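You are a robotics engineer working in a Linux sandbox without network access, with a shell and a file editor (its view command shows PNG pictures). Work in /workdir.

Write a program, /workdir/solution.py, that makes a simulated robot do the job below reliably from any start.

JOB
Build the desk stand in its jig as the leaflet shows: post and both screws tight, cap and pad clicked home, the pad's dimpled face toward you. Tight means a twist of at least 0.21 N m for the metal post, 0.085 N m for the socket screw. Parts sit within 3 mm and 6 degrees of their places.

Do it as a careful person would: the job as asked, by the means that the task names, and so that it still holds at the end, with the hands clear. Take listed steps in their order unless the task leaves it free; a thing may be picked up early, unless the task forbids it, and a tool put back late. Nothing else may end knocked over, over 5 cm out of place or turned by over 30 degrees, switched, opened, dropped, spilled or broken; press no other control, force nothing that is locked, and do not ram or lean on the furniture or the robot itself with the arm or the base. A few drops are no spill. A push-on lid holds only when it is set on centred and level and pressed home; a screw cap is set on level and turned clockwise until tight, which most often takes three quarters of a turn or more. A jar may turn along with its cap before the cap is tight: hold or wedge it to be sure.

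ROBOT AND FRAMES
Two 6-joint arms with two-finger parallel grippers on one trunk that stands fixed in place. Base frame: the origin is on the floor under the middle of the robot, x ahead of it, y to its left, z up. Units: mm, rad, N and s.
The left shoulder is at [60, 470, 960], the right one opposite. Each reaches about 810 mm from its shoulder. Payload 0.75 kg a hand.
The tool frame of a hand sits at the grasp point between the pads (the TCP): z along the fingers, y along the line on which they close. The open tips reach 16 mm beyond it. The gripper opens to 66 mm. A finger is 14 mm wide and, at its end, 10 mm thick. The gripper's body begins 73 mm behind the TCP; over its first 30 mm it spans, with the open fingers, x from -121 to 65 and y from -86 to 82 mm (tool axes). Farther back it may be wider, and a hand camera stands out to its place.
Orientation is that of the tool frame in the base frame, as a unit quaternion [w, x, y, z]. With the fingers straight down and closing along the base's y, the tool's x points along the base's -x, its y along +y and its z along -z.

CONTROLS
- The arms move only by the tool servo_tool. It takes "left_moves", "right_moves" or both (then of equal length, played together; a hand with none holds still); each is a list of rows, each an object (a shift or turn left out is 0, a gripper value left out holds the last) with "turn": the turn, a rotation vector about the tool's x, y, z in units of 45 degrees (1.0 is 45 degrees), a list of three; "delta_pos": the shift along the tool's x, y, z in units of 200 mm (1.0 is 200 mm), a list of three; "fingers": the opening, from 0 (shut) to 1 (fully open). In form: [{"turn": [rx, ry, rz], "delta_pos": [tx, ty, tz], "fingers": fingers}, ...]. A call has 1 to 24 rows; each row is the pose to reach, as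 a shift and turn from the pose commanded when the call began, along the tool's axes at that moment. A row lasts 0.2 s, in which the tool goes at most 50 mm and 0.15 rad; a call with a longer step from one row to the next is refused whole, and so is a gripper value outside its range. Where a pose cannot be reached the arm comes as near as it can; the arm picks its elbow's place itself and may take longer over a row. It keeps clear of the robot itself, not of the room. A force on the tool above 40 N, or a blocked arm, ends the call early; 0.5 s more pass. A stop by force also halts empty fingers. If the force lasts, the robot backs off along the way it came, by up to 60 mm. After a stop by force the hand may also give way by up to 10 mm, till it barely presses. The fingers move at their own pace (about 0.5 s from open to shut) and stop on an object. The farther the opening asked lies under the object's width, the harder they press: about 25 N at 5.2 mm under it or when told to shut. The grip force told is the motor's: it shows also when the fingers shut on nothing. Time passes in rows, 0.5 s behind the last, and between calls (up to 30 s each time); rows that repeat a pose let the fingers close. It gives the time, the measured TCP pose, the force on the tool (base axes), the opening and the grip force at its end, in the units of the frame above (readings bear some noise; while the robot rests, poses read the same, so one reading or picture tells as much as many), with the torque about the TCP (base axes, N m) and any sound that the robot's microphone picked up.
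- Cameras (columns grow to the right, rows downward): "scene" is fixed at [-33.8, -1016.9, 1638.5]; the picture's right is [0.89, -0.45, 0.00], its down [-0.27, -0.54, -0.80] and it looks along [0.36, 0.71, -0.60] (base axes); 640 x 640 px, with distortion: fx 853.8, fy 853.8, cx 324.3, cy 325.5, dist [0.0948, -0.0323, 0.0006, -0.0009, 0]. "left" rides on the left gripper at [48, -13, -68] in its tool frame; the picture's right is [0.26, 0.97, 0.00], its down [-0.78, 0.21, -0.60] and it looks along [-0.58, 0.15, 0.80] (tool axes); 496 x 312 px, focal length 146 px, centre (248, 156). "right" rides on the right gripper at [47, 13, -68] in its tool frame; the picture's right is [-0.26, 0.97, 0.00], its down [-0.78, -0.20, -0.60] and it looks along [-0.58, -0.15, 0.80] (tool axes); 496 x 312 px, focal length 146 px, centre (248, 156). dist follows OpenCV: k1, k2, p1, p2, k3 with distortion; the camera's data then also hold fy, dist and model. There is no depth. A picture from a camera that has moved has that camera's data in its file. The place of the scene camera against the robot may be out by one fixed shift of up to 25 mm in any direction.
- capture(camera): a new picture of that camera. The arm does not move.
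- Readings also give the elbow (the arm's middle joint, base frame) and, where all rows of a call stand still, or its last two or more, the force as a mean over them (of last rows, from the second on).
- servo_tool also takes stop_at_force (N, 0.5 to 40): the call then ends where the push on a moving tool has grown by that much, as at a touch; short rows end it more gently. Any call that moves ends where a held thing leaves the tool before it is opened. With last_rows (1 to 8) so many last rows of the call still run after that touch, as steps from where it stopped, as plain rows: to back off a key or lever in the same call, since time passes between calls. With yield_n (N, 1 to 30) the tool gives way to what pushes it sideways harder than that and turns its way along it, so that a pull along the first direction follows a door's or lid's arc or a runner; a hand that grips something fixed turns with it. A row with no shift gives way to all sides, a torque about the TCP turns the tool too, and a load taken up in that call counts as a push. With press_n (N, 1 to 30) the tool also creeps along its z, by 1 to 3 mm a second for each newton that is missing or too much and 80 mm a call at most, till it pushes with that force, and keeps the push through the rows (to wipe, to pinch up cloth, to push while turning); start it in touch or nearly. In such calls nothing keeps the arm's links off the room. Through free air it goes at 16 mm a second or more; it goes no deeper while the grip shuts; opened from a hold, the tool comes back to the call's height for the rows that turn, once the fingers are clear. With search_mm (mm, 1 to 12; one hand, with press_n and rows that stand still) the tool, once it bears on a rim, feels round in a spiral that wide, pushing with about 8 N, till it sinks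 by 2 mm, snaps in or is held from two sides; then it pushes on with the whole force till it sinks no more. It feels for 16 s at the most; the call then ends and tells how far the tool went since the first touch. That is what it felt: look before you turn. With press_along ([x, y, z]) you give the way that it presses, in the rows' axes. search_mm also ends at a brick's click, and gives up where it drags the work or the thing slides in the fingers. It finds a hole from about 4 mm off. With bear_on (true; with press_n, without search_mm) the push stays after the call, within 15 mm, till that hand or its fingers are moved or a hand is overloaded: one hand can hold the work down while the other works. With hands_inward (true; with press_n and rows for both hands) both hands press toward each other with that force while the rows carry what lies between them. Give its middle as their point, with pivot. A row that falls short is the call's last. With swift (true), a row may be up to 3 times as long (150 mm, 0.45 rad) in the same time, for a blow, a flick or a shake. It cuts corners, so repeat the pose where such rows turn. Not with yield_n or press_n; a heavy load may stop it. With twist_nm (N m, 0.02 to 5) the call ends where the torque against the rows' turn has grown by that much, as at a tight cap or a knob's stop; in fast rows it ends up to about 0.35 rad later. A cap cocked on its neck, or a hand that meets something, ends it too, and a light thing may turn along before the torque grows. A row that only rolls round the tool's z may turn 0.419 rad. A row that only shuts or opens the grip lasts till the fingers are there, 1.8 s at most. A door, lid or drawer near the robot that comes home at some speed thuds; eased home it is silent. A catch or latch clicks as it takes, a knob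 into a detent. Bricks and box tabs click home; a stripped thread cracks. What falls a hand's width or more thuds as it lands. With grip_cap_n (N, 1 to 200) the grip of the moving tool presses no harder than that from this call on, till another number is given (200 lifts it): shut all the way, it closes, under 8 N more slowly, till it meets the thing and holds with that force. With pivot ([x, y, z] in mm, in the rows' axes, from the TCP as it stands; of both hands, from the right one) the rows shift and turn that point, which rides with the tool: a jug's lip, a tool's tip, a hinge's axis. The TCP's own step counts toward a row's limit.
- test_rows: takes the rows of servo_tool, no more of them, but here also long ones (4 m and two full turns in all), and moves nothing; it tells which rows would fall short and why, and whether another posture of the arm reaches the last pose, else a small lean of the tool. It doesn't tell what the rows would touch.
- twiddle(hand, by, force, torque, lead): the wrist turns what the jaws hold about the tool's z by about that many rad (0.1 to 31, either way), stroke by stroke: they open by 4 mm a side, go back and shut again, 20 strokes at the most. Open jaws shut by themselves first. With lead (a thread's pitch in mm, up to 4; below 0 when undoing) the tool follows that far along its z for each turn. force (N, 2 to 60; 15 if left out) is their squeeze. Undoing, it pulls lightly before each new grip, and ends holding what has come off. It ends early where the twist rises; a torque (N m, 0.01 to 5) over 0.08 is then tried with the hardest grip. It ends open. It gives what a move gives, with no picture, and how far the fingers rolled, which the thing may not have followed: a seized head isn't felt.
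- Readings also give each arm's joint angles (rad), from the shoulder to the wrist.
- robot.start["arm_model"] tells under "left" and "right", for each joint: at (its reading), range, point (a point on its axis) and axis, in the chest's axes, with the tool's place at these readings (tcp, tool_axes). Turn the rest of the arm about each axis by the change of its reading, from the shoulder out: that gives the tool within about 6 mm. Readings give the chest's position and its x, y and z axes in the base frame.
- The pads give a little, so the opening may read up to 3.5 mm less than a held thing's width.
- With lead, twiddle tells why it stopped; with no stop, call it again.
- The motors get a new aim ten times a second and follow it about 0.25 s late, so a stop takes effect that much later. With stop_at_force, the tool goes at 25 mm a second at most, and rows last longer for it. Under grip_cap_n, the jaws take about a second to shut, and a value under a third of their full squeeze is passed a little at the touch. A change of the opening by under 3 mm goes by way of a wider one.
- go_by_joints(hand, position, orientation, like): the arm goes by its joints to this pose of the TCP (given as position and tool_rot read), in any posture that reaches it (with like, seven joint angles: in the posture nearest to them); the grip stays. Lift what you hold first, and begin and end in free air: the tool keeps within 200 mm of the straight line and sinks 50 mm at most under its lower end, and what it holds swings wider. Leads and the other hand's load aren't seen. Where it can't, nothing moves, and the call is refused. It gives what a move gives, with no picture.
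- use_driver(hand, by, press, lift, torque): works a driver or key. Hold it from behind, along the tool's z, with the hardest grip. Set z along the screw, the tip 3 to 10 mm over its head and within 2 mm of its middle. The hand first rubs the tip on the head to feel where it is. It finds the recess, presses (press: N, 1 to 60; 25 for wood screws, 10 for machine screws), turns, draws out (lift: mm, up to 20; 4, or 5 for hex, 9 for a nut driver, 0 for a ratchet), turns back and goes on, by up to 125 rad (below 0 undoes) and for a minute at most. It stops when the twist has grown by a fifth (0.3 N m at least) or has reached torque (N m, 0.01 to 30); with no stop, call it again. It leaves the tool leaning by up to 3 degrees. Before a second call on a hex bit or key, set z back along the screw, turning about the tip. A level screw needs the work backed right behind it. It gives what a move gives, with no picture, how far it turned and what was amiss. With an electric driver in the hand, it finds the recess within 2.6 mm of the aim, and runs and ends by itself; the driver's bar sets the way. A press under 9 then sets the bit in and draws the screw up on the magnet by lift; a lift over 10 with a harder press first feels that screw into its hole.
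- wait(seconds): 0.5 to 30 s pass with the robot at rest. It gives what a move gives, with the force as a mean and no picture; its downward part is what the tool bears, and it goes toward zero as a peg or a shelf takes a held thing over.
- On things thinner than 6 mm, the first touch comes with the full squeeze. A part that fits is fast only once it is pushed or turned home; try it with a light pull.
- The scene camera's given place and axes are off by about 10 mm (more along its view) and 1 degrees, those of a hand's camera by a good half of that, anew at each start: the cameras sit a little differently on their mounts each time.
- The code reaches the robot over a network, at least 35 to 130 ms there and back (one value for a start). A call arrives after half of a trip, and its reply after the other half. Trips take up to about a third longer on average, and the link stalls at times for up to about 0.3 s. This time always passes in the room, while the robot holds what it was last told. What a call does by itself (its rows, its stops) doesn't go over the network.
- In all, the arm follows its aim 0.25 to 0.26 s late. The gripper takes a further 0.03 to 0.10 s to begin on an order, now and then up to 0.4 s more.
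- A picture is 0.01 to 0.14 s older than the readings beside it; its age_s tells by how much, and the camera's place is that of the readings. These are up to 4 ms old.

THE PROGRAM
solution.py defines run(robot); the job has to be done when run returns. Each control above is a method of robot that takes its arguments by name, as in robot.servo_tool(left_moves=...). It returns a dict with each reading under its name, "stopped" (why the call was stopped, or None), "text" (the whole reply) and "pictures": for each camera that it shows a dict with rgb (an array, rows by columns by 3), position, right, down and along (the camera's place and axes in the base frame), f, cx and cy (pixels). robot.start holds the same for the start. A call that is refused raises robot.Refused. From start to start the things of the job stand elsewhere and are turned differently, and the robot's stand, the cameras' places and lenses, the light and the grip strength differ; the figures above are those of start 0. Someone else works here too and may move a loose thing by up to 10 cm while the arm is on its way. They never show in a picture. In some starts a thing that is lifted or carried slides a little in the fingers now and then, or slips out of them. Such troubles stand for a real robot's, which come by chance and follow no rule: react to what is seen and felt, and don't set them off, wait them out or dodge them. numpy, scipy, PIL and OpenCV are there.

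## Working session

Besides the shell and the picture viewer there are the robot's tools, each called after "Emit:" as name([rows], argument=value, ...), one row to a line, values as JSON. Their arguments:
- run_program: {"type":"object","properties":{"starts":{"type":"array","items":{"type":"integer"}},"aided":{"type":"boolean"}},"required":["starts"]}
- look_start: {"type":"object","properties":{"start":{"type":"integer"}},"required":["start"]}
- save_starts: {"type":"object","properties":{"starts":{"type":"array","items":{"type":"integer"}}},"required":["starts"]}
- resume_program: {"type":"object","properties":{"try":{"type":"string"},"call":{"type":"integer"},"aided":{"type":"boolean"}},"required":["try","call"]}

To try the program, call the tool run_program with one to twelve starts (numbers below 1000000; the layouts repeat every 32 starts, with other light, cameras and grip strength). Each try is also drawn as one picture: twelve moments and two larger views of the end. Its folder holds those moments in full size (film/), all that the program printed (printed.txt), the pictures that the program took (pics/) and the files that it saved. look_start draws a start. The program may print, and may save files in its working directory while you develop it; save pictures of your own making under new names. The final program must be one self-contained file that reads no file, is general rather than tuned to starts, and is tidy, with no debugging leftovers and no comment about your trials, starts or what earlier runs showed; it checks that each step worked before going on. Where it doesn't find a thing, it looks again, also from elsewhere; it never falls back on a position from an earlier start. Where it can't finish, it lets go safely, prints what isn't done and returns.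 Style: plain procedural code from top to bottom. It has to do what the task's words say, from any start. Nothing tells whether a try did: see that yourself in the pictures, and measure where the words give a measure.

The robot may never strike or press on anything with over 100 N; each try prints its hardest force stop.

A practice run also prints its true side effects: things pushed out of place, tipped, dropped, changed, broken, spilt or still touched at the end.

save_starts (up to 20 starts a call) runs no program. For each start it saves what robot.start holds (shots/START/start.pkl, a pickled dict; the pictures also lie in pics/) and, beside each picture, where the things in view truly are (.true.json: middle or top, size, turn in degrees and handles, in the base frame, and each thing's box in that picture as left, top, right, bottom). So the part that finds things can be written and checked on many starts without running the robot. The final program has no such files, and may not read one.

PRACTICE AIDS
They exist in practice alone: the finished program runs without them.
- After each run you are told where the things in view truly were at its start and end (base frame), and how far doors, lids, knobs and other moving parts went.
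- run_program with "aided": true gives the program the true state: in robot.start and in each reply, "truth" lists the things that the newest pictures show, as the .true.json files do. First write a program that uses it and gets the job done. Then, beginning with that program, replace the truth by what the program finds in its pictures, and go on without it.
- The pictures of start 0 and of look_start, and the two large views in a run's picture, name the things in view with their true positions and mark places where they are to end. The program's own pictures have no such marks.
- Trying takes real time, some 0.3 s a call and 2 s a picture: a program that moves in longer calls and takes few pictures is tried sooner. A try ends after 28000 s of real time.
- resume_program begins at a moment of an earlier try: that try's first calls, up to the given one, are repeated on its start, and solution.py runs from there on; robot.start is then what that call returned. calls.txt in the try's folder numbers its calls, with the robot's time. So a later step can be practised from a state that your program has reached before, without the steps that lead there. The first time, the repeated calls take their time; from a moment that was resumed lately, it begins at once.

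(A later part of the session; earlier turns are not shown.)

```bash
cd /workdir && cat src/p3_sight.py
```

```text
# ---------------------------------------------------------------- seeing

ANY_WAY = np.arange(0, 360, 7.5) * DEG
RINGS = {'nylon': (8.8, 2, True), 'dome': (23, 24, False)}


def project(view, points):
    """Pixels of points given in the camera's frame."""
    return view['f'] * points[..., :2] / np.maximum(points[..., 2:], 1) + view['centre']


def sample(image, pixels, way=cv2.INTER_LINEAR):
    pixels = pixels.astype(np.float32)
    return cv2.remap(image, pixels[..., 0], pixels[..., 1], way, borderMode=cv2.BORDER_REPLICATE)


def finger_points(points, side, gap):
    return (points + [0, gap / 2, 0]) * [1, side, 1]


def view_from(hand, picture):
    """A picture made ready for matching: its gradients, its thin edges and the pixels free of the fingers."""
    view = {'hand': hand, 'rgb': picture['rgb'], 'gap': gap_of(hand), 'f': picture['f'],
            'centre': np.array([picture['cx'], picture['cy']]) - .5,
            'joints': joints_at(hand, camera_reading(picture) @ invert(state['mount'][hand]), state['joints'][hand], .07 * DEG)}
    smooth = cv2.GaussianBlur(255 * (picture['rgb'].astype(np.float32) / 255) ** .8, (0, 0), .7)
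    gx, gy = cv2.Sobel(smooth, -1, 1, 0) / 8, cv2.Sobel(smooth, -1, 0, 1) / 8
    view['gradient'] = [(100 * g).astype(np.int16) for g in (gx, gy)]
    double = np.dstack([(gx * gx - gy * gy).mean(2), 2 * (gx * gy).mean(2)])
    strength, angle = np.hypot(double[..., 0], double[..., 1]) ** .5, np.arctan2(double[..., 1], double[..., 0]) / 2
    grid, step = np.dstack(np.mgrid[:angle.shape[0], :angle.shape[1]][::-1]), np.dstack([np.cos(angle), np.sin(angle)])
    ridge = (strength > 2) & (strength >= sample(strength, grid + step)) & (strength >= sample(strength, grid - step))
    covered = np.zeros(angle.shape, np.uint8)
    for side in (-1, 1):
        for half in (FINGER_BLADE, FINGER_ROOT):
            hull = project(view, apply(invert(camera_seat(hand)), finger_points(half, side, view['gap'])))
            cv2.fillConvexPoly(covered, cv2.convexHull(hull.round().astype(np.int32)), 1)
    view['free'] = cv2.dilate(covered, np.ones((5, 5))) == 0
    view['edges'] = (double * (view['free'] * ridge / (strength * (strength + 8) + 1e-6))[..., None]).astype(np.float32)
    return view


def snapshot(hand):
    view = view_from(hand, state['robot'].capture(camera=hand)['pictures'][hand])
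    set_joints(hand, view['joints'])
    return view


def finger_outline(view, seat):
    """Pixels along the clear edges of the open fingers, their outward normals, and which are the long ones."""
    pixels, normals, long = [], [], []
    for side in (-1, 1):
        near = side == SIDE[view['hand']]
        for k, edge in enumerate(FINGER_EDGES):
            if near and k == 3:
                continue
            a, b, inner = apply(invert(seat), finger_points(edge, side, view['gap']))
            share = (.25 if near else .6) if k == 4 else 1
            line = project(view, a + np.outer(np.linspace(0, share, 16 if k else 4), b - a))
            normal = (line[-1] - line[0])[::-1] * [-1, 1] / np.linalg.norm(line[-1] - line[0])
            pixels.append(line)
            normals += [normal * np.sign(normal @ (line[0] - project(view, inner)))] * len(line)
            long += [k < 3] * len(line)
    return np.vstack(pixels), np.array(normals), np.array(long)


def seat_camera(view):
    """Finds how the camera sits on its hand from the outline of the fingers."""
    hand = view['hand']
    grey = cv2.GaussianBlur(view['rgb'].astype(np.float32).mean(2), (0, 0), .6)
    flat = cv2.GaussianBlur(np.clip(grey, 30, 90), (0, 0), 2)
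    place = frame(p=MOUNT[hand][:3, 3])

    def outline(d):
        return finger_outline(view, place @ from_twist(d) @ invert(place) @ MOUNT[hand])

    def contrast(d):
        pixels, normals, long = outline(d)
        return (sample(flat, (pixels + 4 * normals)[None, long]) - sample(flat, (pixels - 4 * normals)[None, long])).mean()

    d = np.zeros(6)
    for step, n in ((4, 3), (2, 1), (1, 1)):
        d = max((d + np.r_[shift * step, 0, 0, 0] for shift in np.mgrid[-n:n + 1, -n:n + 1, -n:n + 1].reshape(3, -1).T), key=contrast)
    prior = np.diag(ARM_SPREAD[-6:] ** -2.)
    for reach in (7, 5, 4, 3, 3, 2, 2):
        pixels, normals, _ = outline(d)
        steps = np.arange(-reach - 1, reach + 1.01, .25)
        profile = sample(grey, pixels[:, None] + steps[:, None] * normals[:, None])
        rise, steps = profile[:, 4:] - profile[:, :-4], steps[2:-2]
        merit = rise * (sample(grey, pixels[:, None] + (steps[:, None] - 3) * normals[:, None]) < 80)
        best = merit.argmax(1)
        peak = np.maximum(rise - rise[np.arange(len(best)), best, None] / 2, 0) * (abs(steps - steps[best, None]) < 2.1)
        offset = (peak * steps).sum(1) / (peak.sum(1) + 1e-9)
        inside = ((pixels > 5) & (pixels < np.array(grey.shape[::-1]) - 6)).all(1)
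        weight = inside * (merit.max(1) > 12) / (1 + (3 * offset / reach) ** 2) ** 2
        H = np.array([((outline(d + 1e-4 * e)[0] - pixels) * normals).sum(1) / 1e-4 for e in np.eye(6)]).T
        information = H.T @ (H * weight[:, None])
        d = d + np.linalg.solve(information + prior, H.T @ (weight * offset) - prior @ d)
    state['errors'][hand][-6:] = d
    state['cov'][np.ix_(SLOT[hand][-6:], SLOT[hand][-6:])] = (
        np.linalg.inv(information + prior) + np.diag(spread(.3, .4, .1, .1) ** 2))


def visible_edges(view, camera, name, pose, margin=2.):
    """The edge points of a thing that the view shows: points, their directions and their weights."""
    solids, (middle, radius) = SHAPES[kind_of(name)], BALL[kind_of(name)]
    seen = invert(camera) @ pose
    eye = invert(seen)[:3, 3]
    distance = np.linalg.norm(eye - middle)
    step = max(1.2, distance / 75, radius / 40)
    points, ways = edge_points(solids, eye, step)
    ahead = apply(seen, points)
    pixels = project(view, ahead)
    keep = (ahead[:, 2] > 20) & ((pixels > 4) & (pixels < np.array(view['free'].shape[::-1]) - 5)).all(1)
    keep[keep] = view['free'][tuple(pixels[keep].round().astype(int).T[::-1])]
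    keep[keep] = ~hidden(solids, points[keep], eye, -.15)
    for other in things:
        if other != name and keep.any():
            into = invert(pose_of(other)) @ pose
            other_middle, other_radius = BALL[kind_of(other)]
            way = apply(invert(into), other_middle) - eye
            along = np.clip(way @ (middle - eye) / distance ** 2, 0, 1)
            if np.linalg.norm(way - along * (middle - eye)) < other_radius + radius:
                grow = margin if {things[other]['on'], things.get(name, {}).get('on')} & set(HANDS) else -.15
                keep[keep] = ~hidden(SHAPES[kind_of(other)], apply(into, points[keep]), apply(into, eye), grow)
    points, ways = points[keep], ways[keep]
    length = np.linalg.norm(project(view, apply(seen, points + step * ways)) - pixels[keep], axis=1)
    return points, ways, np.minimum(length / 1.8, 1)


def edge_layout(view, seen, points, ways):
    """Pixels and normals of edge points, and how the pixels move with a twist of the thing."""
    ahead = apply(seen, points)
    pixels = project(view, ahead)
    lens = np.zeros((len(points), 2, 3))
    lens[:, 0, 0] = lens[:, 1, 1] = 1
    lens[:, :, 2] = -ahead[:, :2] / ahead[:, 2:]
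    lens = (lens * view['f'] / ahead[:, 2, None, None]) @ seen[:3, :3]
    along = np.einsum('nij,nj->ni', lens, ways)
    normals = along[:, ::-1] * [-1, 1] / (np.linalg.norm(along, axis=1, keepdims=True) + 1e-9)
    return pixels, normals, np.concatenate([lens, np.cross(points[:, None], lens)], axis=2)


def doubled(normals):
    return np.stack([normals[..., 0] ** 2 - normals[..., 1] ** 2, 2 * normals[..., 0] * normals[..., 1]], axis=-1)


def widened(edges, blur):
    edges = cv2.GaussianBlur(edges, (0, 0), blur) * (2.5 * blur)
    return edges / np.maximum(1, np.hypot(edges[..., :1], edges[..., 1:]))


def edge_offsets(view, pixels, normals, width):
    """How far along its normal the nearest fitting edge lies from each pixel, and how clear it is."""
    steps = np.arange(-np.ceil(5 * width + 2), np.ceil(5 * width + 2) + 1) / 2
    gx, gy = (sample(g, pixels[:, None] + steps[:, None] * normals[:, None], cv2.INTER_CUBIC) / 100 for g in view['gradient'])
    nx, ny = normals[:, 0, None, None], normals[:, 1, None, None]
    along, across = np.sqrt(((gx * nx + gy * ny) ** 2).mean(2)), np.sqrt(((gy * nx - gx * ny) ** 2).mean(2))
    middle = along[:, 1:-1]
    peak = (middle > along[:, :-2]) & (middle >= along[:, 2:]) & (across[:, 1:-1] < .6 * middle) & (middle > 2)
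    merit = peak * middle / (middle + 20) * np.exp(-.5 * (steps[1:-1] / (width + .4)) ** 2)
    best, rows = merit.argmax(1), np.arange(len(pixels))
    a, b, c = (along[rows, best + k] for k in range(3))
    return steps[best + 1] + .25 * (a - c) / np.minimum(a - 2 * b + c, -1e-6), peak[rows, best] * b / (b + 8)


def search(view, seen, edges, cov):
    """The twist, within the doubt, that lays the edge points best on the picture's edges."""
    random = state['random']
    points, ways, weights = (e[::len(edges[0]) // 130 + 1] for e in edges)
    pixels, normals, motion = edge_layout(view, seen, points, ways)
    values, vectors = np.linalg.eigh(cov)
    root = vectors * np.sqrt(np.maximum(values, 0))
    effect = np.einsum('ni,nij->nj', normals, motion) @ root * np.sqrt(weights / weights.sum())[:, None]
    _, sizes, basis = np.linalg.svd(effect, full_matrices=False)
    root, sizes = (root @ basis.T)[:, sizes > .5], sizes[sizes > .5]
    if not len(sizes):
        return np.zeros(6)
    count = int(np.clip(30 * np.prod(np.maximum(sizes, 1)), 200, 3000))
    trials = random.normal(0, 1.3, (count, len(sizes)))
    blur = np.clip(sizes[0] / 4, 1.2, 4)
    for _ in range(4):
        moved = pixels + (motion.reshape(-1, 6) @ root @ trials.T).T.reshape(len(trials), -1, 2)
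        fit = (sample(widened(view['edges'], blur), moved) * doubled(normals)).sum(2) @ weights / weights.sum()
        best = trials[np.argsort(.004 * (trials ** 2).sum(1) - fit)[:24]]
        trials = np.vstack([best] + [best + random.normal(0, 1, best.shape) * np.minimum(.7 * blur / sizes, .6) for _ in range(14)])
        blur = max(.9, .65 * blur)
    return root @ best[0]


def contrast_of(view, seen, name):
    """How much a thing's silhouette differs in colour from the ring round it."""
    mask = np.zeros(view['free'].shape, np.uint8)
    for solid in SHAPES[kind_of(name)]:
        cv2.fillConvexPoly(mask, cv2.convexHull(project(view, apply(seen, outline_of([solid]))).round().astype(np.int32)), 1)
    near, far = (cv2.dilate(mask, np.ones((size, size))) > 0 for size in (5, 11))
    inside, ring = view['rgb'][(mask > 0) & view['free']], view['rgb'][far & ~near & view['free']]
    if min(len(inside), len(ring)) < 8:
        return 0.
    usual = np.median(ring, axis=0)
    inside, ring = (np.clip(5 * abs(colours - usual).max(1) / (usual.max() + 40), 0, 1).mean() for colours in (inside, ring))
    return inside - ring


def match(view, camera, name, pose, cov):
    """Fits a thing's edges to a view. Gives the twist to the fit, its information, its support and its size."""
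    edges = visible_edges(view, camera, name, pose)
    if edges[2].sum() < 8:
        return None
    twist = search(view, invert(camera) @ pose, edges, cov)
    points, ways, weights = visible_edges(view, camera, name, pose @ from_twist(twist))
    if weights.sum() < 8:
        return None
    for width in (1.1, .9, .7, .6, .6):
        pixels, normals, motion = edge_layout(view, invert(camera) @ pose @ from_twist(twist), points, ways)
        offsets, clear = edge_offsets(view, pixels, normals, width)
        H = np.einsum('ni,nij->nj', normals, motion)
        weight = weights * clear / (1 + (offsets / (1.3 * width)) ** 2) ** 2
        information, pull = H.T @ (H * weight[:, None]), H.T @ (weight * (offsets + H @ twist))
        twist = cov @ np.linalg.solve(np.eye(6) + 4 * information @ cov, 4 * pull)
    support = (weights * clear * np.exp(-.5 * (offsets / .8) ** 2)).sum() / weights.sum()
    if name in SCREWS and pose[2, 3] < TABLE + 20:
        support += .5 * contrast_of(view, invert(camera) @ pose @ from_twist(twist), name) - .15
    measured = twist + np.linalg.solve(information + np.diag(spread(100, 100, 200, 200) ** -2.), pull - information @ twist)
    return {'twist': measured, 'fit': twist, 'information': information, 'support': support, 'size': weights.sum()}


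def track(view, name, least=.25):
    """Refines a thing's pose, and the arm's errors, by a view. Gives the match, None where it isn't in view."""
    (camera, camera_J), (pose, J) = locate_camera(view['hand']), locate(name)
    middle, radius = BALL[kind_of(name)]
    way = apply(invert(pose), camera[:3, 3]) - middle
    distance = np.linalg.norm(way)
    if distance > 25 * radius or distance > 450 + radius or apply(invert(camera) @ pose, middle)[2] < -radius:
        return None
    J = adjoint(invert(pose)) @ (J - camera_J)
    # What the edge models themselves are good for: little doubt across the line of sight, more along it.
    slack = np.diag(spread(.15 + distance / 600, .15 + distance / 600, 30 / radius, 20 / radius) ** 2)
    slack[:3, :3] += np.outer(way, way) * ((.006 + .3 / (radius + 8)) * (3 if things[name]['on'] in HANDS else 1)) ** 2
    slack = adjoint(frame(p=middle)) @ slack @ adjoint(frame(p=middle)).T
    found = match(view, camera, name, pose, J @ state['cov'] @ J.T + slack)
    if found and found['support'] > least:
        correct(J, np.linalg.solve(np.eye(6) + found['information'] @ slack, found['information']), found['twist'])
    return found


def support_of(view, name, least=.25):
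    found = track(view, name, least) if name in things else None
    return found['support'] if found else 0.


def greys_at(view, name, points):
    """How light a view is at points of a thing; not a number where the fingers or the thing itself hide them."""
    seen = invert(locate_camera(view['hand'])[0]) @ pose_of(name)
    pixels = project(view, apply(seen, points))[None]
    shown = sample(np.pad(view['free'][1:-1, 1:-1], 1).astype(np.float32), pixels)[0] > .9
    shown &= ~hidden(SHAPES[kind_of(name)], points + .5 * UP, invert(seen)[:3, 3], 0)
    return np.where(shown, sample(view['rgb'], pixels)[0].mean(1), np.nan)


def find_tab(view):
    """Turns the foot to where a view shows its tab, dark between lighter flanks."""
    turns = np.arange(-180, 180, 1.) * DEG
    marks = np.array([(x, y, 3.5) for x in (-3, 3, -9.5, 9.5) for y in (-49, -53)])
    greys = greys_at(view, 'foot', np.vstack([apply(at(yaw=turn), marks) for turn in turns])).reshape(len(turns), -1)
    tab, flank = greys[:, :4].max(1), greys[:, 4:].min(1)
    contrast = np.convolve(np.nan_to_num((flank - tab) / (flank + tab + 20)), np.ones(5) / 5, 'same')
    if contrast.max() > .2 and abs(turns[contrast.argmax()]) > 2.5 * DEG:
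        things['foot']['pose'] = things['foot']['pose'] @ at(yaw=turns[contrast.argmax()])
        loosen('foot', spread(0, 0, 0, 1.5))


def has_its_tone(view, name):
    """Whether a ring on a part that could be mistaken for what lies under it shows as light or as dark as it should."""
    if kind_of(name) not in RINGS:
        return True
    radius, height, light = RINGS[kind_of(name)]
    greys = greys_at(view, name, np.array([apply(at(yaw=turn), np.array([radius, 0, height])) for turn in ANY_WAY]))
    right = (greys[np.isfinite(greys)] > .45 * np.percentile(view['rgb'].mean(2)[view['free']], 90)) == light
    return right.sum() > .7 * len(right)


def track_all(view, name):
    """Tracks the fixtures, what is built and one more thing. Gives how well that one shows."""
    for other in (*FIXTURES, *state['built']):
        if other != name:
            support_of(view, other)
    support = support_of(view, name)
    if name == 'foot' and support > .25:
        find_tab(view)
    return support


def look(hand, name):
    return track_all(snapshot(hand), name)
```

```bash
cd /workdir && cat src/p4_motion.py
```

```text
# ---------------------------------------------------------------- moving

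REACH, SHOULDER_STOP = 594., 1.22
LEAN, ROLL = np.eye(6)[[1, 5]]
RUN_UP = np.array([.55, -.6, -.8, 0, 0, 1.2]) * DEG
STIFFNESS = .8
OVER_LOOSE, LOW_CARRY = TABLE + 130, TABLE + 40
PINCH = np.array([3., 0., 10.])
FINGER_POINTS = np.vstack([np.linspace(a, b, 6) for a, b in (
    ((9, 0, 16.5), (22, 7, -55)), ((-2, 0, 16.5), (-23, 6, -46)), ((9, 9, 16.5), (19, 24, -28)), ((-2, 9, 16.5), (-19, 24, -28)),
    ((20, 30, -36), (22, 45, -60)), ((-20, 30, -36), (-22, 45, -60)), ((3, 12, 2), (0, 45, -60)))])
BODY_POINTS = np.array([(x, y, z) for xs, ys, zs in (
    ((-19, 0, 19), np.linspace(-86, 86, 10), (-73, -103)), ((35, 50, 65), (-24, 0, 24), (-62, -80, -98)),
    (np.linspace(-121, -38, 6), (-26, 0, 26), (-82, -130)), ((-36, 36), (-25, 25), range(-235, -110, 20)))
    for x in xs for y in ys for z in zs], float)
ARM_MARGINS = np.r_[np.zeros(2 * len(FINGER_POINTS)), np.full(len(BODY_POINTS), 6), np.full(8, 42)]


def order(control, **arguments):
    """Calls the robot. A part that slips out, or an arm that is stopped, ends the step at hand."""
    reply = getattr(state['robot'], control)(**arguments)
    state['sounds'] += reply.get('heard') or ''
    if reply['stopped']:
        state['command'] = dict.fromkeys(HANDS)
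    if control != 'go_by_joints' or reply['stopped']:
        take_reply(reply)
        for hand in HANDS:
            name = held_by(hand)
            if name and (gap_of(hand) < things[name]['width'] - 5.5 or 'left the tool' in (reply['stopped'] or '')):
                lose(name, True)
                raise RuntimeError('the ' + name + ' slipped out')
    if reply['stopped']:
        raise RuntimeError('an arm was stopped')
    return reply


def lose(name, dropped):
    state['lost'][name], state['dropped'] = pose_of(name), name if dropped else None
    del things[name]


def tool_pose(point, heading, tilt=0.):
    """The tool pinching at a point, its camera looking along a heading, its fingers tilted that way."""
    return frame(rot_z(heading) @ rot_y(-tilt) @ DOWN, point) @ frame(p=-PINCH)


def raised(T, height):
    return frame(T[:3, :3], T[:3, 3] + height * UP)


def within_reach(hand, T, reach=REACH):
    """The pose, drawn toward the shoulder at its own height as far as the arm needs."""
    T = T.copy()
    for _ in range(200):
        if stretch(hand, T) <= reach and joints_for(hand, T)[1] < SHOULDER_STOP:
            break
        inward = (SHOULDER[hand] - T[:3, 3] + WRIST * T[:3, 2])[:2]
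        T[:2, 3] += 2 * inward / np.linalg.norm(inward)
    return T


def readings_for(hand, T):
    """The joint readings at which the tool truly is at T."""
    q = joints_for(hand, T)
    return q - error_basis(hand, q) @ state['errors'][hand][:-6]


def leg(hand, start, end, pace):
    """Poses along a straight line, turning as the joints would, a row apart."""
    q0, q1 = joints_for(hand, start), joints_for(hand, end)
    count = int(1 + max(np.linalg.norm(end[:3, 3] - start[:3, 3]) / pace, abs(q1 - q0).max() / .13))
    return [frame(chain(hand, q0 + s * (q1 - q0))[0][:3, :3], start[:3, 3] + s * (end[:3, 3] - start[:3, 3]))
            for s in np.arange(1, count + 1) / count]


def friction(q):
    """A joint rests at its command plus a lag, give or take a band. Gives both; the shoulder's grow with its load."""
    links = chain('left', q)[3]
    shoulder = .58 * np.hypot(*(links[0] + links[1])[:2])
    return np.array([0, .25 + shoulder, .55, 0, 0, 0]) * DEG, np.array([.15, shoulder, .3, .15, .25, .28]) * DEG


def at_ease(hand):
    """The command that leaves every joint where it is, in the middle of its band."""
    return state['joints'][hand] - friction(state['joints'][hand])[0]


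def swing(hand, *aims):
    """Commands the joints to aims that are close by, and lets them come to rest."""
    for aim in aims:
        T = within_reach(hand, chain(hand, aim)[0], REACH + 6)
        order('go_by_joints', hand=hand, position=T[:3, 3].tolist(), like=list(state['reply'][hand + '_joint angles']),
              orientation=np.roll(Rotation.from_matrix(T[:3, :3]).as_quat(), 1).tolist())
        state['command'][hand] = T
    order('wait', seconds=.5)


def steer(hand, aims, gap=None):
    """Commands the joints through a list of aims."""
    if state['command'][hand] is None:
        swing(hand, at_ease(hand))
    poses = [state['command'][hand]]
    for q in aims:
        T = within_reach(hand, chain(hand, q)[0], REACH + 5)
        start, step = poses[-1], to_twist(invert(poses[-1]) @ T)
        turn = .41 if abs(step[:5]).max() < 1e-7 else .147
        count = int(1 + max(np.linalg.norm(step[:3]) / 49, np.linalg.norm(step[3:]) / turn))
        poses += [start @ from_twist(step * (k + 1) / count) for k in range(count)]
    state['command'][hand] = None
    while len(poses) > 1:
        shifts = [to_twist(invert(poses[0]) @ T) for T in poses[1:25]]
        count = next((k + 1 for k, d in enumerate(shifts) if np.linalg.norm(d[3:]) > 2.7), len(shifts))
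        rows = [{'delta_pos': (d[:3] / 200).tolist(), 'turn': (d[3:] / (45 * DEG)).tolist()} for d in shifts[:count]]
        if gap is not None:
            rows[0]['fingers'] = gap / OPENING
        if 'out of reach' in order('servo_tool', **{hand + '_moves': rows})['text']:
            return swing(hand, at_ease(hand))
        del poses[:count]
    state['command'][hand] = poses[0]


def move(hand, *goals, pace=40., gap=None):
    """Takes the tool through true poses along straight lines, easing into the last."""
    poses = [pose_of(hand)]
    for goal in goals:
        poses += leg(hand, poses[-1], goal, pace)
    path = [readings_for(hand, T) for T in poses]
    path[-1:] = [path[-1] + share * (path[-2] - path[-1]) for share in (.35, .1, 0, 0, 0)]
    aims, edge = [], np.zeros(6)
    for before, q in zip(path, path[1:]):
        lag, band = friction(q)
        edge = np.clip(edge + 8 * (q - before), -band, band)
        aims.append(q - lag + edge)
    steer(hand, aims, gap)
    if np.linalg.norm((pose_of(hand) - within_reach(hand, goals[-1], REACH + 5))[:3, 3]) > 18:
        swing(hand, at_ease(hand))
        raise RuntimeError('the ' + hand + ' arm fell short')


def joint_effects(hand, point):
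    """How a point that rides on the hand shifts and turns with each joint."""
    _, axes, points, _ = chain(hand, state['joints'][hand])
    return np.c_[np.cross(axes, point - points), axes].T


def miss_of(hand, goal, spot):
    return apply(goal, spot) - apply(pose_of(hand), spot)


def is_at(hand, goal, spot, side, height):
    miss = miss_of(hand, goal, spot)
    return np.hypot(*miss[:2]) < side and abs(miss[2]) < height and np.trace(goal[:3, :3].T @ pose_of(hand)[:3, :3]) > 2.9993


def settle(hand, goal, spot, side, height, tries, play=0):
    """Brings a spot on the tool to where the goal has it.

    Single joints stick and jump, but the same short run-up of all joints ends alike each time.
    So the run-up is repeated, its aim trimmed by the last miss. It also leaves the same play in the joints.
    """
    J = joint_effects(hand, apply(pose_of(hand), spot))
    away = RUN_UP.copy()
    away[3:5] = np.clip(-np.linalg.lstsq(J[:2, 3:5], J[:2] @ RUN_UP, rcond=.01)[0], -3 * DEG, 3 * DEG)
    for attempt in range(tries):
        if is_at(hand, goal, spot, side, height):
            break
        q = readings_for(hand, at(*state['trim'][hand]) @ goal)
        lag, band = friction(q)
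        edge = np.sign(away) * band
        swing(hand, q - lag + away + edge, q - lag - edge)
        state['errors'][hand][6:12] = play
        miss = miss_of(hand, goal, spot)
        state['trim'][hand] = np.clip(state['trim'][hand] + miss * (.85 if abs(miss).max() > 1 else .55), -5, 5)


def sink(hand, depth):
    """Lowers the shoulder's command by some mm; where the hand is held up, each mm presses with about 0.8 N. Gives the way gone."""
    tip = apply(pose_of(hand), PINCH)
    shoulder = joints_for(hand, state['command'][hand])[1] - depth / joint_effects(hand, tip)[2, 1]
    swing(hand, at_ease(hand) * (1 - LEAN) + shoulder * LEAN)
    return tip[2] - apply(pose_of(hand), PINCH)[2]


def glide(hand, goal):
    """Goes on to a pose a little farther down, where a part that is held fits closely."""
    q = readings_for(hand, at(*state['trim'][hand]) @ goal)
    lag, band = friction(q)
    edge = np.clip(4 * (q - state['joints'][hand]) / DEG, -1, 1)
    swing(hand, q - lag + band * edge, q - lag + band * np.maximum(edge, 2 * LEAN - 1))


def relax(hand):
    steer(hand, [at_ease(hand)])


def set_gap(hand, gap, force=200):
    order('servo_tool', grip_cap_n=force, **{hand + '_moves': [{'fingers': gap / OPENING}] * 2})


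def held_by(hand):
    return next((name for name, thing in things.items() if thing['on'] == hand), None)


def arm_points(hand, T, gap):
    """Points on the fingers, the gripper and the forearm."""
    elbow, wrist = chain(hand, joints_for(hand, T))[2][2:4]
    fingers = [finger_points(FINGER_POINTS, side, gap) for side in (-1, 1)]
    return np.vstack([apply(T, np.vstack(fingers + [BODY_POINTS])), np.linspace(wrist, elbow, 8)])


def room_round(points, but=()):
    """How far points stay from the known things and from the robot's platform."""
    room = clearance(PLATFORM, points)
    if 'leaflet' in state:
        local = apply(invert(state['leaflet']), points)
        near = local[..., 1] > -40
        room[near] = np.minimum(clearance(WALL, local[near]), clearance(LEAFLET, local[near] @ UPRIGHT))
    for name in things:
        if name not in but:
            local, (middle, radius) = apply(invert(pose_of(name)), points), BALL[kind_of(name)]
            near = np.linalg.norm(local - middle, axis=-1) < radius + 60
            room[near] = np.minimum(room[near], clearance(OBSTACLES[kind_of(name)], local[near]))
    return room


def arm_room(hand, poses, gap, but=()):
    """For each pose, the room that is left between the arm and the things or the table."""
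    points = np.array([arm_points(hand, T, gap) for T in poses])
    room = np.minimum(room_round(points, but), points[..., 2] - TABLE + 4)
    return (room - ARM_MARGINS).min(1)


def joints_allow(hand, T):
    q = joints_for(hand, T)
    return stretch(hand, T) <= REACH and (q > JOINT_LOW).all() and (q < JOINT_HIGH).all()


def travel(hand, goal, gap=None):
    """Goes up, across as low as is clear of everything, and down to the goal. A load is carried low and slowly."""
    start, load = pose_of(hand), held_by(hand)
    hanging = np.array([[0., 0., 17.]])
    if load:
        hanging = np.vstack([hanging, apply(things[load]['pose'], OUTLINE[kind_of(load)])])
    lowest = [apply(T, hanging)[:, 2].min() for T in (start, goal)]
    far = np.linalg.norm(goal[:2, 3] - start[:2, 3]) > 40 or np.trace(goal[:3, :3].T @ start[:3, :3]) < 2.9
    for level in np.arange(min(lowest) if not far else LOW_CARRY if load else OVER_LOOSE, 1100, 15):
        over = [within_reach(hand, raised(T, max(0, level - low)), max(584, stretch(hand, T))) for T, low in zip((start, goal), lowest)]
        path, margin = over[:1] + leg(hand, *over, 20), far * (6 if level >= OVER_LOOSE else 14)
        if (arm_room(hand, path, max(gap or 0, gap_of(hand)), [load]).min() > margin
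                and room_round(np.array([apply(T, hanging) for T in path]), [load]).min() > margin + 7):
            break
    move(hand, *over, goal, pace=25 if load else 40, gap=gap)


def park(hand):
    place = tool_pose((270, -SIDE[hand] * 470, 1040), 0)
    if np.linalg.norm(pose_of(hand)[:3, 3] - place[:3, 3]) > 60:
        travel(hand, place)
```

```bash
cd /workdir && cat src/p5_finding.py
```

```text
# ---------------------------------------------------------------- finding

CELL, SURE = 2., .36
GROUNDS, PERCHES = TABLE + np.array([0, 6, 8]), TABLE + np.array([4, 12, 18])
BENCH = (230, 810, -590, 430)
# Where the hands look from: x, y, heading and tilt in degrees.
STATIONS = {
    'right': [(340, -430, 0, 0), (340, -240, -20, 0), (340, -120, 30, 0), (340, 0, 0, 0), (440, -10, 35, 15), (440, -130, -10, 15),
              (520, -130, 20, 30), (440, -280, 20, 15), (540, -280, -15, 30), (640, -350, -25, 18), (650, -480, 25, 18),
              (550, -450, 0, 30), (440, -450, -20, 15)],
    'left': [(340, 340, 0, 0), (340, 190, 20, 0), (340, 60, -30, 0), (340, -30, 0, 0), (440, 0, -35, 15), (520, 50, -20, 30),
             (440, 130, 10, 15), (540, 180, 15, 30), (550, 330, 0, 30), (440, 320, -10, 15)]}
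ACROSS = np.arange(-130, -49, 2.) * DEG
# How the tones (mat, dark, unlike all round it, and a constant) speak for a thing: on its top and round its foot.
TONES = dict.fromkeys(('foot', 'dome', 'sleeve', 'collar', 'cap', 'holder', 'pad'), ((0, 1, 0, 0), (0, -1, 0, 0)))
TONES.update(dict.fromkeys(FIXTURES, ((-1, -1, 0, 1), (1, 0, 0, -1))))
TONES.update(dict.fromkeys(('post', 'weight', 'nylon', 'cup'), ((-1, -1, 0, 1), (0, -1, 0, 0))))
TONES.update(arm=((-1, 0, 0, 1), (1, 0, 0, -1)), screw=((0, 0, 3, 0), (0, -1, -1, 0)))


def recall(view):
    """Sets the arm's readings back to those of an earlier view and gives the camera's pose."""
    set_joints(view['hand'], view['joints'])
    return locate_camera(view['hand'])[0]


def tones_of(view):
    """For each pixel: how much it is mat, dark, and a small spot unlike its surroundings."""
    colour = cv2.GaussianBlur(view['rgb'].astype(np.float32), (0, 0), .6)
    green = (colour[..., 1] - colour[..., 0]) / (colour[..., 1] + 15)
    mat = view['free'] & (green > .25) & (colour[..., 1] > 70)
    mat_green, mat_light = (np.median(green[mat]), np.median(colour[mat, 1])) if mat.sum() > 300 else (.5, 160)
    dark = np.clip((.8 - colour[..., 1] / mat_light) / .25, 0, 1)
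    usual = cv2.medianBlur(view['rgb'], 21)
    mat = np.clip(2 * green / mat_green - .6, 0, 1) * (1 - dark)
    odd = (np.clip(4 * abs(colour - usual).max(2) / (usual[..., 1] + mat_light / 4), 0, 1) * (1 - mat)).astype(np.float32)
    ends = [np.round(10 * np.array([np.cos(a), np.sin(a)])).astype(int) for a in np.arange(0, 180, 11.25) * DEG]
    strokes = [cv2.line(np.zeros((21, 21), np.uint8), (10 - end).tolist(), (10 + end).tolist(), 1) for end in ends]
    spot = odd - np.max([cv2.morphologyEx(odd, cv2.MORPH_OPEN, stroke) for stroke in strokes], axis=0)
    return np.dstack([mat, dark, spot * (usual[..., 1] > .6 * mat_light), view['free']]).astype(np.float32)


def unexplained(view):
    """What a view shows beyond the known things: tones, with the plates passing for mat, and the rays through both ends of each edge."""
    camera, tones, shown = recall(view), tones_of(view), np.ones(view['free'].shape, np.uint8)

    def paint(image, name, solid, value):
        ahead = apply(invert(camera) @ pose_of(name), outline_of([solid]))
        if (ahead[:, 2] > 15).any():
            cv2.fillConvexPoly(image, cv2.convexHull(project(view, ahead[ahead[:, 2] > 15]).round().astype(np.int32)), value)
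        return image

    for name in FIXTURES if 'rack' in things else ():
        tones[..., 0] = paint(tones[..., 0].copy(), name, SHAPES[name][0], 1)
    for name in things:
        for solid in SHAPES[kind_of(name)][name in FIXTURES:]:
            paint(shown, name, solid, 0)
    shown = cv2.erode(shown, np.ones((3, 3)))
    tones[..., 3] *= shown
    rows, columns = np.nonzero(view['edges'].any(2) * shown)
    double = view['edges'][rows, columns] @ [1, 1j]
    pixels = np.array([np.c_[columns - k * np.sin(np.angle(double) / 2), rows + k * np.cos(np.angle(double) / 2)] for k in (0, 1)])
    rays = np.dstack([(pixels - view['centre']) / view['f'], np.ones(pixels.shape[:2])]) @ camera[:3, :3].T
    return dict(view, camera=camera, tones=(255 * tones.clip(0, 1)).astype(np.uint8), strengths=abs(double),
                slopes=rays[..., :2] @ [1, 1j] / np.maximum(-rays[..., 2], .05))


def plan_views(views, box, blur):
    views = [unexplained(view) for view in views]
    return functools.cache(lambda height: plan_view(views, height, box, blur))


def plan_view(views, height, box, blur):
    """The views' edges, as doubled angles, and their tones, laid on a level plane and averaged."""
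    xs, ys = np.arange(box[0], box[1], CELL), np.arange(box[2], box[3], CELL)
    grid = np.dstack([*np.meshgrid(xs, ys, indexing='ij'), np.full((len(xs), len(ys)), height)]).astype(np.float32)
    edges, tones, cover = 0, 0, 1e-3
    for view in views:
        camera = view['camera']
        drop = np.float32(camera[2, 3] - height)
        start, end = camera[:2, 3] @ [1, 1j] + drop * view['slopes']
        i, j = ((start.real - box[0]) / CELL).round().astype(int), ((start.imag - box[2]) / CELL).round().astype(int)
        on = (i >= 0) & (i < len(xs)) & (j >= 0) & (j < len(ys))
        marks = (view['strengths'] * (end - start) ** 2 / (abs(end - start) * CELL + 1e-9))[on]
        laid = np.dstack([np.bincount((i * len(ys) + j)[on], part, grid.size // 3).reshape(grid.shape[:2])
                          for part in (marks.real, marks.imag)]).astype(np.float32)
        ahead = apply(invert(camera).astype(np.float32), grid)
        shown = cv2.remap(view['tones'], *project(view, ahead).astype(np.float32).transpose(2, 0, 1), cv2.INTER_LINEAR) / np.float32(255)
        weight = shown[..., 3:] * np.clip(drop / np.linalg.norm(ahead, axis=2, keepdims=True), 0, 1) ** 4
        edges, tones, cover = edges + weight * widened(laid, blur / CELL), tones + weight * shown[..., :3], cover + weight
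    return np.dstack([edges / (cover + .1), tones / (cover + [0, 0, .15])]).astype(np.float16)


@functools.cache
def template(kind, lying):
    """What a kind of thing shows in plan views: level edges with their weights, points on its top, points round its foot."""
    solids, radius, lie = SHAPES[kind], BALL[kind][1], LYING[kind] if lying else np.eye(4)
    points, ways = edge_points(solids, apply(invert(lie), FREE * UP), max(2., radius / 9))
    eyes = apply(invert(lie), np.array([(150 * np.cos(a), 150 * np.sin(a), 300) for a in np.arange(6) * 60 * DEG]))
    weights = np.mean([~hidden(solids, points, eye, -.15) for eye in eyes], axis=0) ** 2
    points, ways = apply(lie, points), ways @ lie[:3, :3].T
    keep = (weights > .1) & (abs(ways[:, 2]) < .5)
    span, heights = np.linspace(-radius - 7, radius + 7, 41), np.arange(.5, top_of(kind, lie))
    floor = np.c_[np.repeat(span, 41), np.tile(span, 41), np.zeros(41 * 41)] + middle_of(kind, lie) * [1, 1, 0]
    away = np.array([clearance(solids, apply(invert(lie), floor + height * UP)) for height in heights])
    tops = (floor + np.outer(((away < 0) * heights[:, None]).max(0) + .5, UP))[away.min(0) < -min(1, heights[-1] / 4)]
    around = floor[(away.min(0) > 3) & (away.min(0) < 5 + radius / 12)]
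    return (points[keep], ways[keep] @ [1, 1j, 0], weights[keep] / weights[keep].sum(),
            tops[::len(tops) // 25 + 1], around[::len(around) // 25 + 1])


def sightings(kind, plans, box, yaws, base=TABLE, count=4, lying=False):
    """The free places in a box where a kind of thing fits the plan views best: (merit, pose)."""
    points, ways, weights, tops, around = template(kind, lying)
    border, shape = int(2 * BALL[kind][1] / CELL) + 8, plans(TABLE).shape[:2]

    @functools.cache
    def padded(height, layer):
        plan = plans(height).astype(np.float32)
        image = plan[..., layer] if layer < 2 else plan[..., 2:] @ np.float32(TONES[kind][layer - 2][:3]) + TONES[kind][layer - 2][3]
        return np.pad(image, border)

    def add(merit, points, yaw, layer, shares):
        cells = (points @ rot_z(yaw).T / CELL).round().astype(int) + border
        for (i, j, _), height, share in zip(cells, np.round((base + points[:, 2]) / 3) * 3, np.broadcast_to(shares, len(points))):
            cv2.scaleAdd(padded(height, layer)[i:i + shape[0], j:j + shape[1]], share, merit, merit)

    best, best_yaw = np.full(shape, -1, np.float32), np.zeros(shape)
    for yaw in yaws:
        merit = np.zeros(shape, np.float32)
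        double = weights * (ways * np.exp(1j * yaw)) ** 2
        add(merit, points, yaw, 0, double.real)
        add(merit, points, yaw, 1, double.imag)
        add(merit, tops, yaw, 2, .3 / len(tops))
        add(merit, around, yaw, 3, .3 / len(around))
        best_yaw[merit > best] = yaw
        best = np.maximum(best, merit)
    best[cv2.blur(mat_in(plans), (border, border)) < .15] = -1
    found = []
    for _ in range(80):
        i, j = np.unravel_index(best.argmax(), shape)
        pose = at(box[0] + i * CELL, box[2] + j * CELL, base, best_yaw[i, j]) @ (LYING[kind] if lying else np.eye(4))
        if (ground(middle_of(kind, pose)) == base or base in PERCHES) and has_room(kind, pose):
            found.append((best[i, j], pose))
        cv2.circle(best, (int(j), int(i)), 7, -1, -1)
        if len(found) == count:
            break
    return found


def mat_in(plans):
    return plans(TABLE)[..., 2].astype(np.float32)


def ground(point):
    """The height of the table or of the plate that lies at a point."""
    for name in FIXTURES:
        plate = SHAPES[name][0]
        if name in things and clearance([plate], apply(invert(pose_of(name)), point) * [1, 1, 0]) < 1.5:
            return TABLE + plate[4]
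    return TABLE


def grounded(name, pose):
    """The pose in which a part rests on the ground at its place."""
    pose = levelled(name, pose)
    return raised(pose, ground(middle_of(name, pose)) - apply(pose, OUTLINE[kind_of(name)])[:, 2].min())


def has_room(name, pose):
    """Whether a thing at a pose stays clear of all other known things; a part may lie over a plate."""
    points = np.vstack([apply(pose, OUTLINE[kind_of(name)]), middle_of(name, pose)])
    points[:, 2] = np.maximum(points[:, 2], TABLE + (2.5 if name in FIXTURES else 9.5))
    return room_round(points, [name]).min() > -2


def refine(views, names, least=.3):
    for view in views:
        recall(view)
        for name in names:
            track(view, name, least)


def find_jig(views):
    box, found = (230, 620, -400, 220), []
    for view in views:
        if view['middling']:
            found += [(*best, recall(view)) for best in sightings('jig', plan_views([view], box, 5), box, ACROSS[::2], count=1)]
    _, pose, camera = max(found, key=lambda best: best[0])
    put('jig', None, pose, spread(20, .1, .1, 5))
    refine(sorted(views, key=lambda view: np.linalg.norm(recall(view)[:2, 3] - camera[:2, 3])), ['jig'], .35)


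def find_fixtures(plans):
    find_leaflet(mat_in(plans))
    for name in FIXTURES[1:]:
        put(name, None, sightings(name, plans, BENCH, ACROSS, count=1)[0][1], spread(4, .1, .1, 2))


def find_leaflet(mat):
    cells, found = np.dstack(np.mgrid[-125:126, -125:126, :1][..., 0]) * CELL, []
    for yaw in np.arange(-105, -74) * DEG:
        local = cells @ rot_z(yaw)
        away = clearance([block(0, 50, -1, 1, 420, 100)], local)
        inside, rim = away < 0, (away > 0) & (away < 12) & (local[..., 1] < 30)
        merit = cv2.filter2D(mat, -1, rim / rim.sum() - inside / inside.sum())
        i, j = np.unravel_index(merit.argmax(), merit.shape)
        found.append((merit[i, j], at(BENCH[0] + i * CELL, BENCH[2] + j * CELL, TABLE, yaw)))
    state['leaflet'] = max(found, key=lambda best: best[0])[1]


def backing(name, pose, views, doubt=(2.5, 5)):
    """How well the nearest views bear out a part at a pose, give or take a doubt."""
    supports = []
    for view in sorted(views, key=lambda view: np.linalg.norm(recall(view)[:3, 3] - pose[:3, 3])):
        found = match(view, recall(view), name, pose, shift_doubt(name, pose, *doubt))
        supports += [found['support']] if found else []
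        if len(supports) == 4:
            break
    return sum(supports) / max(len(supports), min(len(views), 2))


def likely_poses(name, views, plans, box, fallen=False):
    """The places where the views show a loose part, from the best on: (merit, pose). A fallen one may be perched on something."""
    kind = kind_of(name)
    things.pop(name, None)
    counts = (12, 12, 10) if kind == 'screw' else (5,) if not fallen else (4, 2, 2) if kind in SMALL else (4, 2, 2, 2, 2, 2)
    found = [(merit + 1.5 * backing(name, pose, views, (2.5, 5, 4 if base in PERCHES else .1)), pose)
             for lying in {False, fallen and kind in LYING} for base, count in zip([*GROUNDS, *PERCHES], counts)
             for merit, pose in sightings(kind, plans, box, [0] if kind in ROUND and not lying else ANY_WAY, base, count, lying)]
    ranked = []
    for merit, pose in sorted(found, key=lambda best: -best[0]):
        if all(apart(name, pose, name, other) > 12 for _, other in ranked):
            ranked.append((merit, pose))
    return ranked


def apart(name, pose, other, other_pose):
    return np.linalg.norm((middle_of(name, pose) - middle_of(other, other_pose))[:2])


def share_out(names, views, plans):
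    """Gives parts that look alike the places that fit them best in all."""
    def worth(choice):
        pairs = itertools.combinations([(name, pose) for name, (_, pose) in zip(names, choice)], 2)
        return sum(merit for merit, _ in choice) - sum(apart(*a, *b) < 38 for a, b in pairs) * FREE

    choices = itertools.product(*[likely_poses(name, views, plans, BENCH) for name in names])
    for name, (_, pose) in zip(names, max(choices, key=worth, default=())):
        put_loose(name, pose)


def tour(hand, stations, heights):
    """Takes a view from each station, at the first of some heights that is free."""
    park(OTHER[hand])
    views = []
    for x, y, heading, tilt in stations:
        poses = [within_reach(hand, tool_pose((x, y, height), heading * DEG, tilt * DEG), 584) for height in heights]
        for T in [T for T in poses if can_be_at(hand, T)][:1]:
            travel(hand, T, gap=OPENING)
            views.append(dict(snapshot(hand), middling=x < 400 and abs(y) < 130))
            track_all(views[-1], None)
    return views


def can_be_at(hand, T):
    return joints_allow(hand, T) and arm_room(hand, [T], OPENING)[0] > 8


def peek(point, aside):
    """Takes a hand to a close look at a point, from aside by an angle. Gives that view in a list, or no view."""
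    choices = []
    for hand, turn, tilt, back in itertools.product(HANDS, np.arange(-120, 121, 30) * DEG, np.arange(0, 49, 12) * DEG, (25, 50, 80, 120)):
        out = point - SHOULDER[hand]
        cost = back / 25 + (tilt / .5) ** 2 + ((turn - aside) / .5) ** 2 + np.linalg.norm(out) / 100
        choices.append((cost, hand, tool_pose(point, np.arctan2(out[1], out[0]) + turn, tilt) @ at(z=-back)))
    for cost, hand, T in sorted(choices, key=lambda choice: choice[0]):
        if can_be_at(hand, T) and room_round(np.linspace(apply(T, MOUNT[hand][:3, 3]), point, 20)[:-4]).min() > 0:
            park(OTHER[hand])
            travel(hand, T, gap=OPENING)
            view = snapshot(hand)
            track_all(view, None)
            return [view]
    return []


def lies_like(name, pose):
    """A pose, and for a part that can fall over the ways it may stand or lie at that place."""
    if kind_of(name) not in LYING:
        return [pose]
    middle = middle_of(name, pose)
    place = at(*middle[:2], ground(middle))
    return [pose, place] + [place @ at(yaw=yaw) @ LYING[kind_of(name)] for yaw in ANY_WAY[::4]]


def seen_close(name, guesses, height=.1):
    """Looks closely from two sides at a place where a part may be in one of some poses. Keeps the pose that the views bear out."""
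    point = np.r_[middle_of(name, guesses[0])[:2], max(top_of(name, pose) for pose in guesses)]
    views, small = peek(point, -.6) + peek(point, .6), kind_of(name) in SMALL
    if views:
        pose = max(guesses, key=lambda pose: backing(name, pose, views, (4, 10, height)))
        put_loose(name, pose, height if height > 1 else 3 if small else 5)
        refine(views, [name])
        pose, flat = pose_of(name), grounded(name, pose_of(name))
        if height < 1 and (pose - flat)[2, 3] < (12 if small else 3.5) and (small or lean_of(name, pose) < ASKEW):
            put_loose(name, flat)
            refine(views, [name])
        if backing(name, pose_of(name), views, (1, 2, height)) < SURE or height < 1 and not has_room(name, pose_of(name)):
            del things[name]
    take_reply(state['reply'])
    return name in things


def survey():
    """Looks over the bench with both hands and finds everything on it. The screws are so small that they need a close look."""
    things.clear()
    places = find_things([view for hand in HANDS for view in tour(hand, STATIONS[hand], [975])])[:10]
    take_reply(state['reply'])
    empty = []
    for name in SCREWS:
        while places and not seen_close(name, lies_like(name, places[0])):
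            empty.append(places.pop(0))
        del places[:1]
    state['lost'].update(zip([name for name in SCREWS if name not in things], empty))


def find_things(views):
    """Places the fixtures and the larger parts. Gives the likely places of the screws."""
    find_jig(views)
    find_fixtures(plan_views(views, BENCH, 2.5))
    refine(views, FIXTURES, .35)
    put('pad', 'rack', at(z=9), spread(1.5, .3, 1, 1.5))
    for k, number in enumerate('12'):
        put('weight' + number, 'tray', at(-47.5 + 95 * k, 0, 16), spread(.6, .2, .1, 0))
        put('nylon' + number, 'board', at(BOARD_POSTS[k], 0, 16), spread(.4, .2, .1, 0))
        put('cup' + number, 'board', at(BOARD_POSTS[k + 2], 0, 16), spread(.5, .2, .1, 0))
    plans = plan_views(views, BENCH, 2)
    for names in (('dome', 'foot'), ('sleeve', 'post', 'collar', 'cap'), ('arm', 'holder')):
        share_out(names, views, plans)
    refine(views, list(things))
    plans = plan_views(views, BENCH, 1.6)
    state['mat'] = mat_in(plans)
    for name in NAMES[len(FIXTURES):]:
        if name in things and things[name]['on'] is None:
            cells = (apply(pose_of(name), OUTLINE[kind_of(name)])[:, :2] - BENCH[::2]) / CELL
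            cv2.fillConvexPoly(state['mat'], cv2.convexHull(cells[:, ::-1].round().astype(np.int32)), 1)
    return [pose for _, pose in likely_poses(SCREWS[0], views, plans, BENCH)]
```

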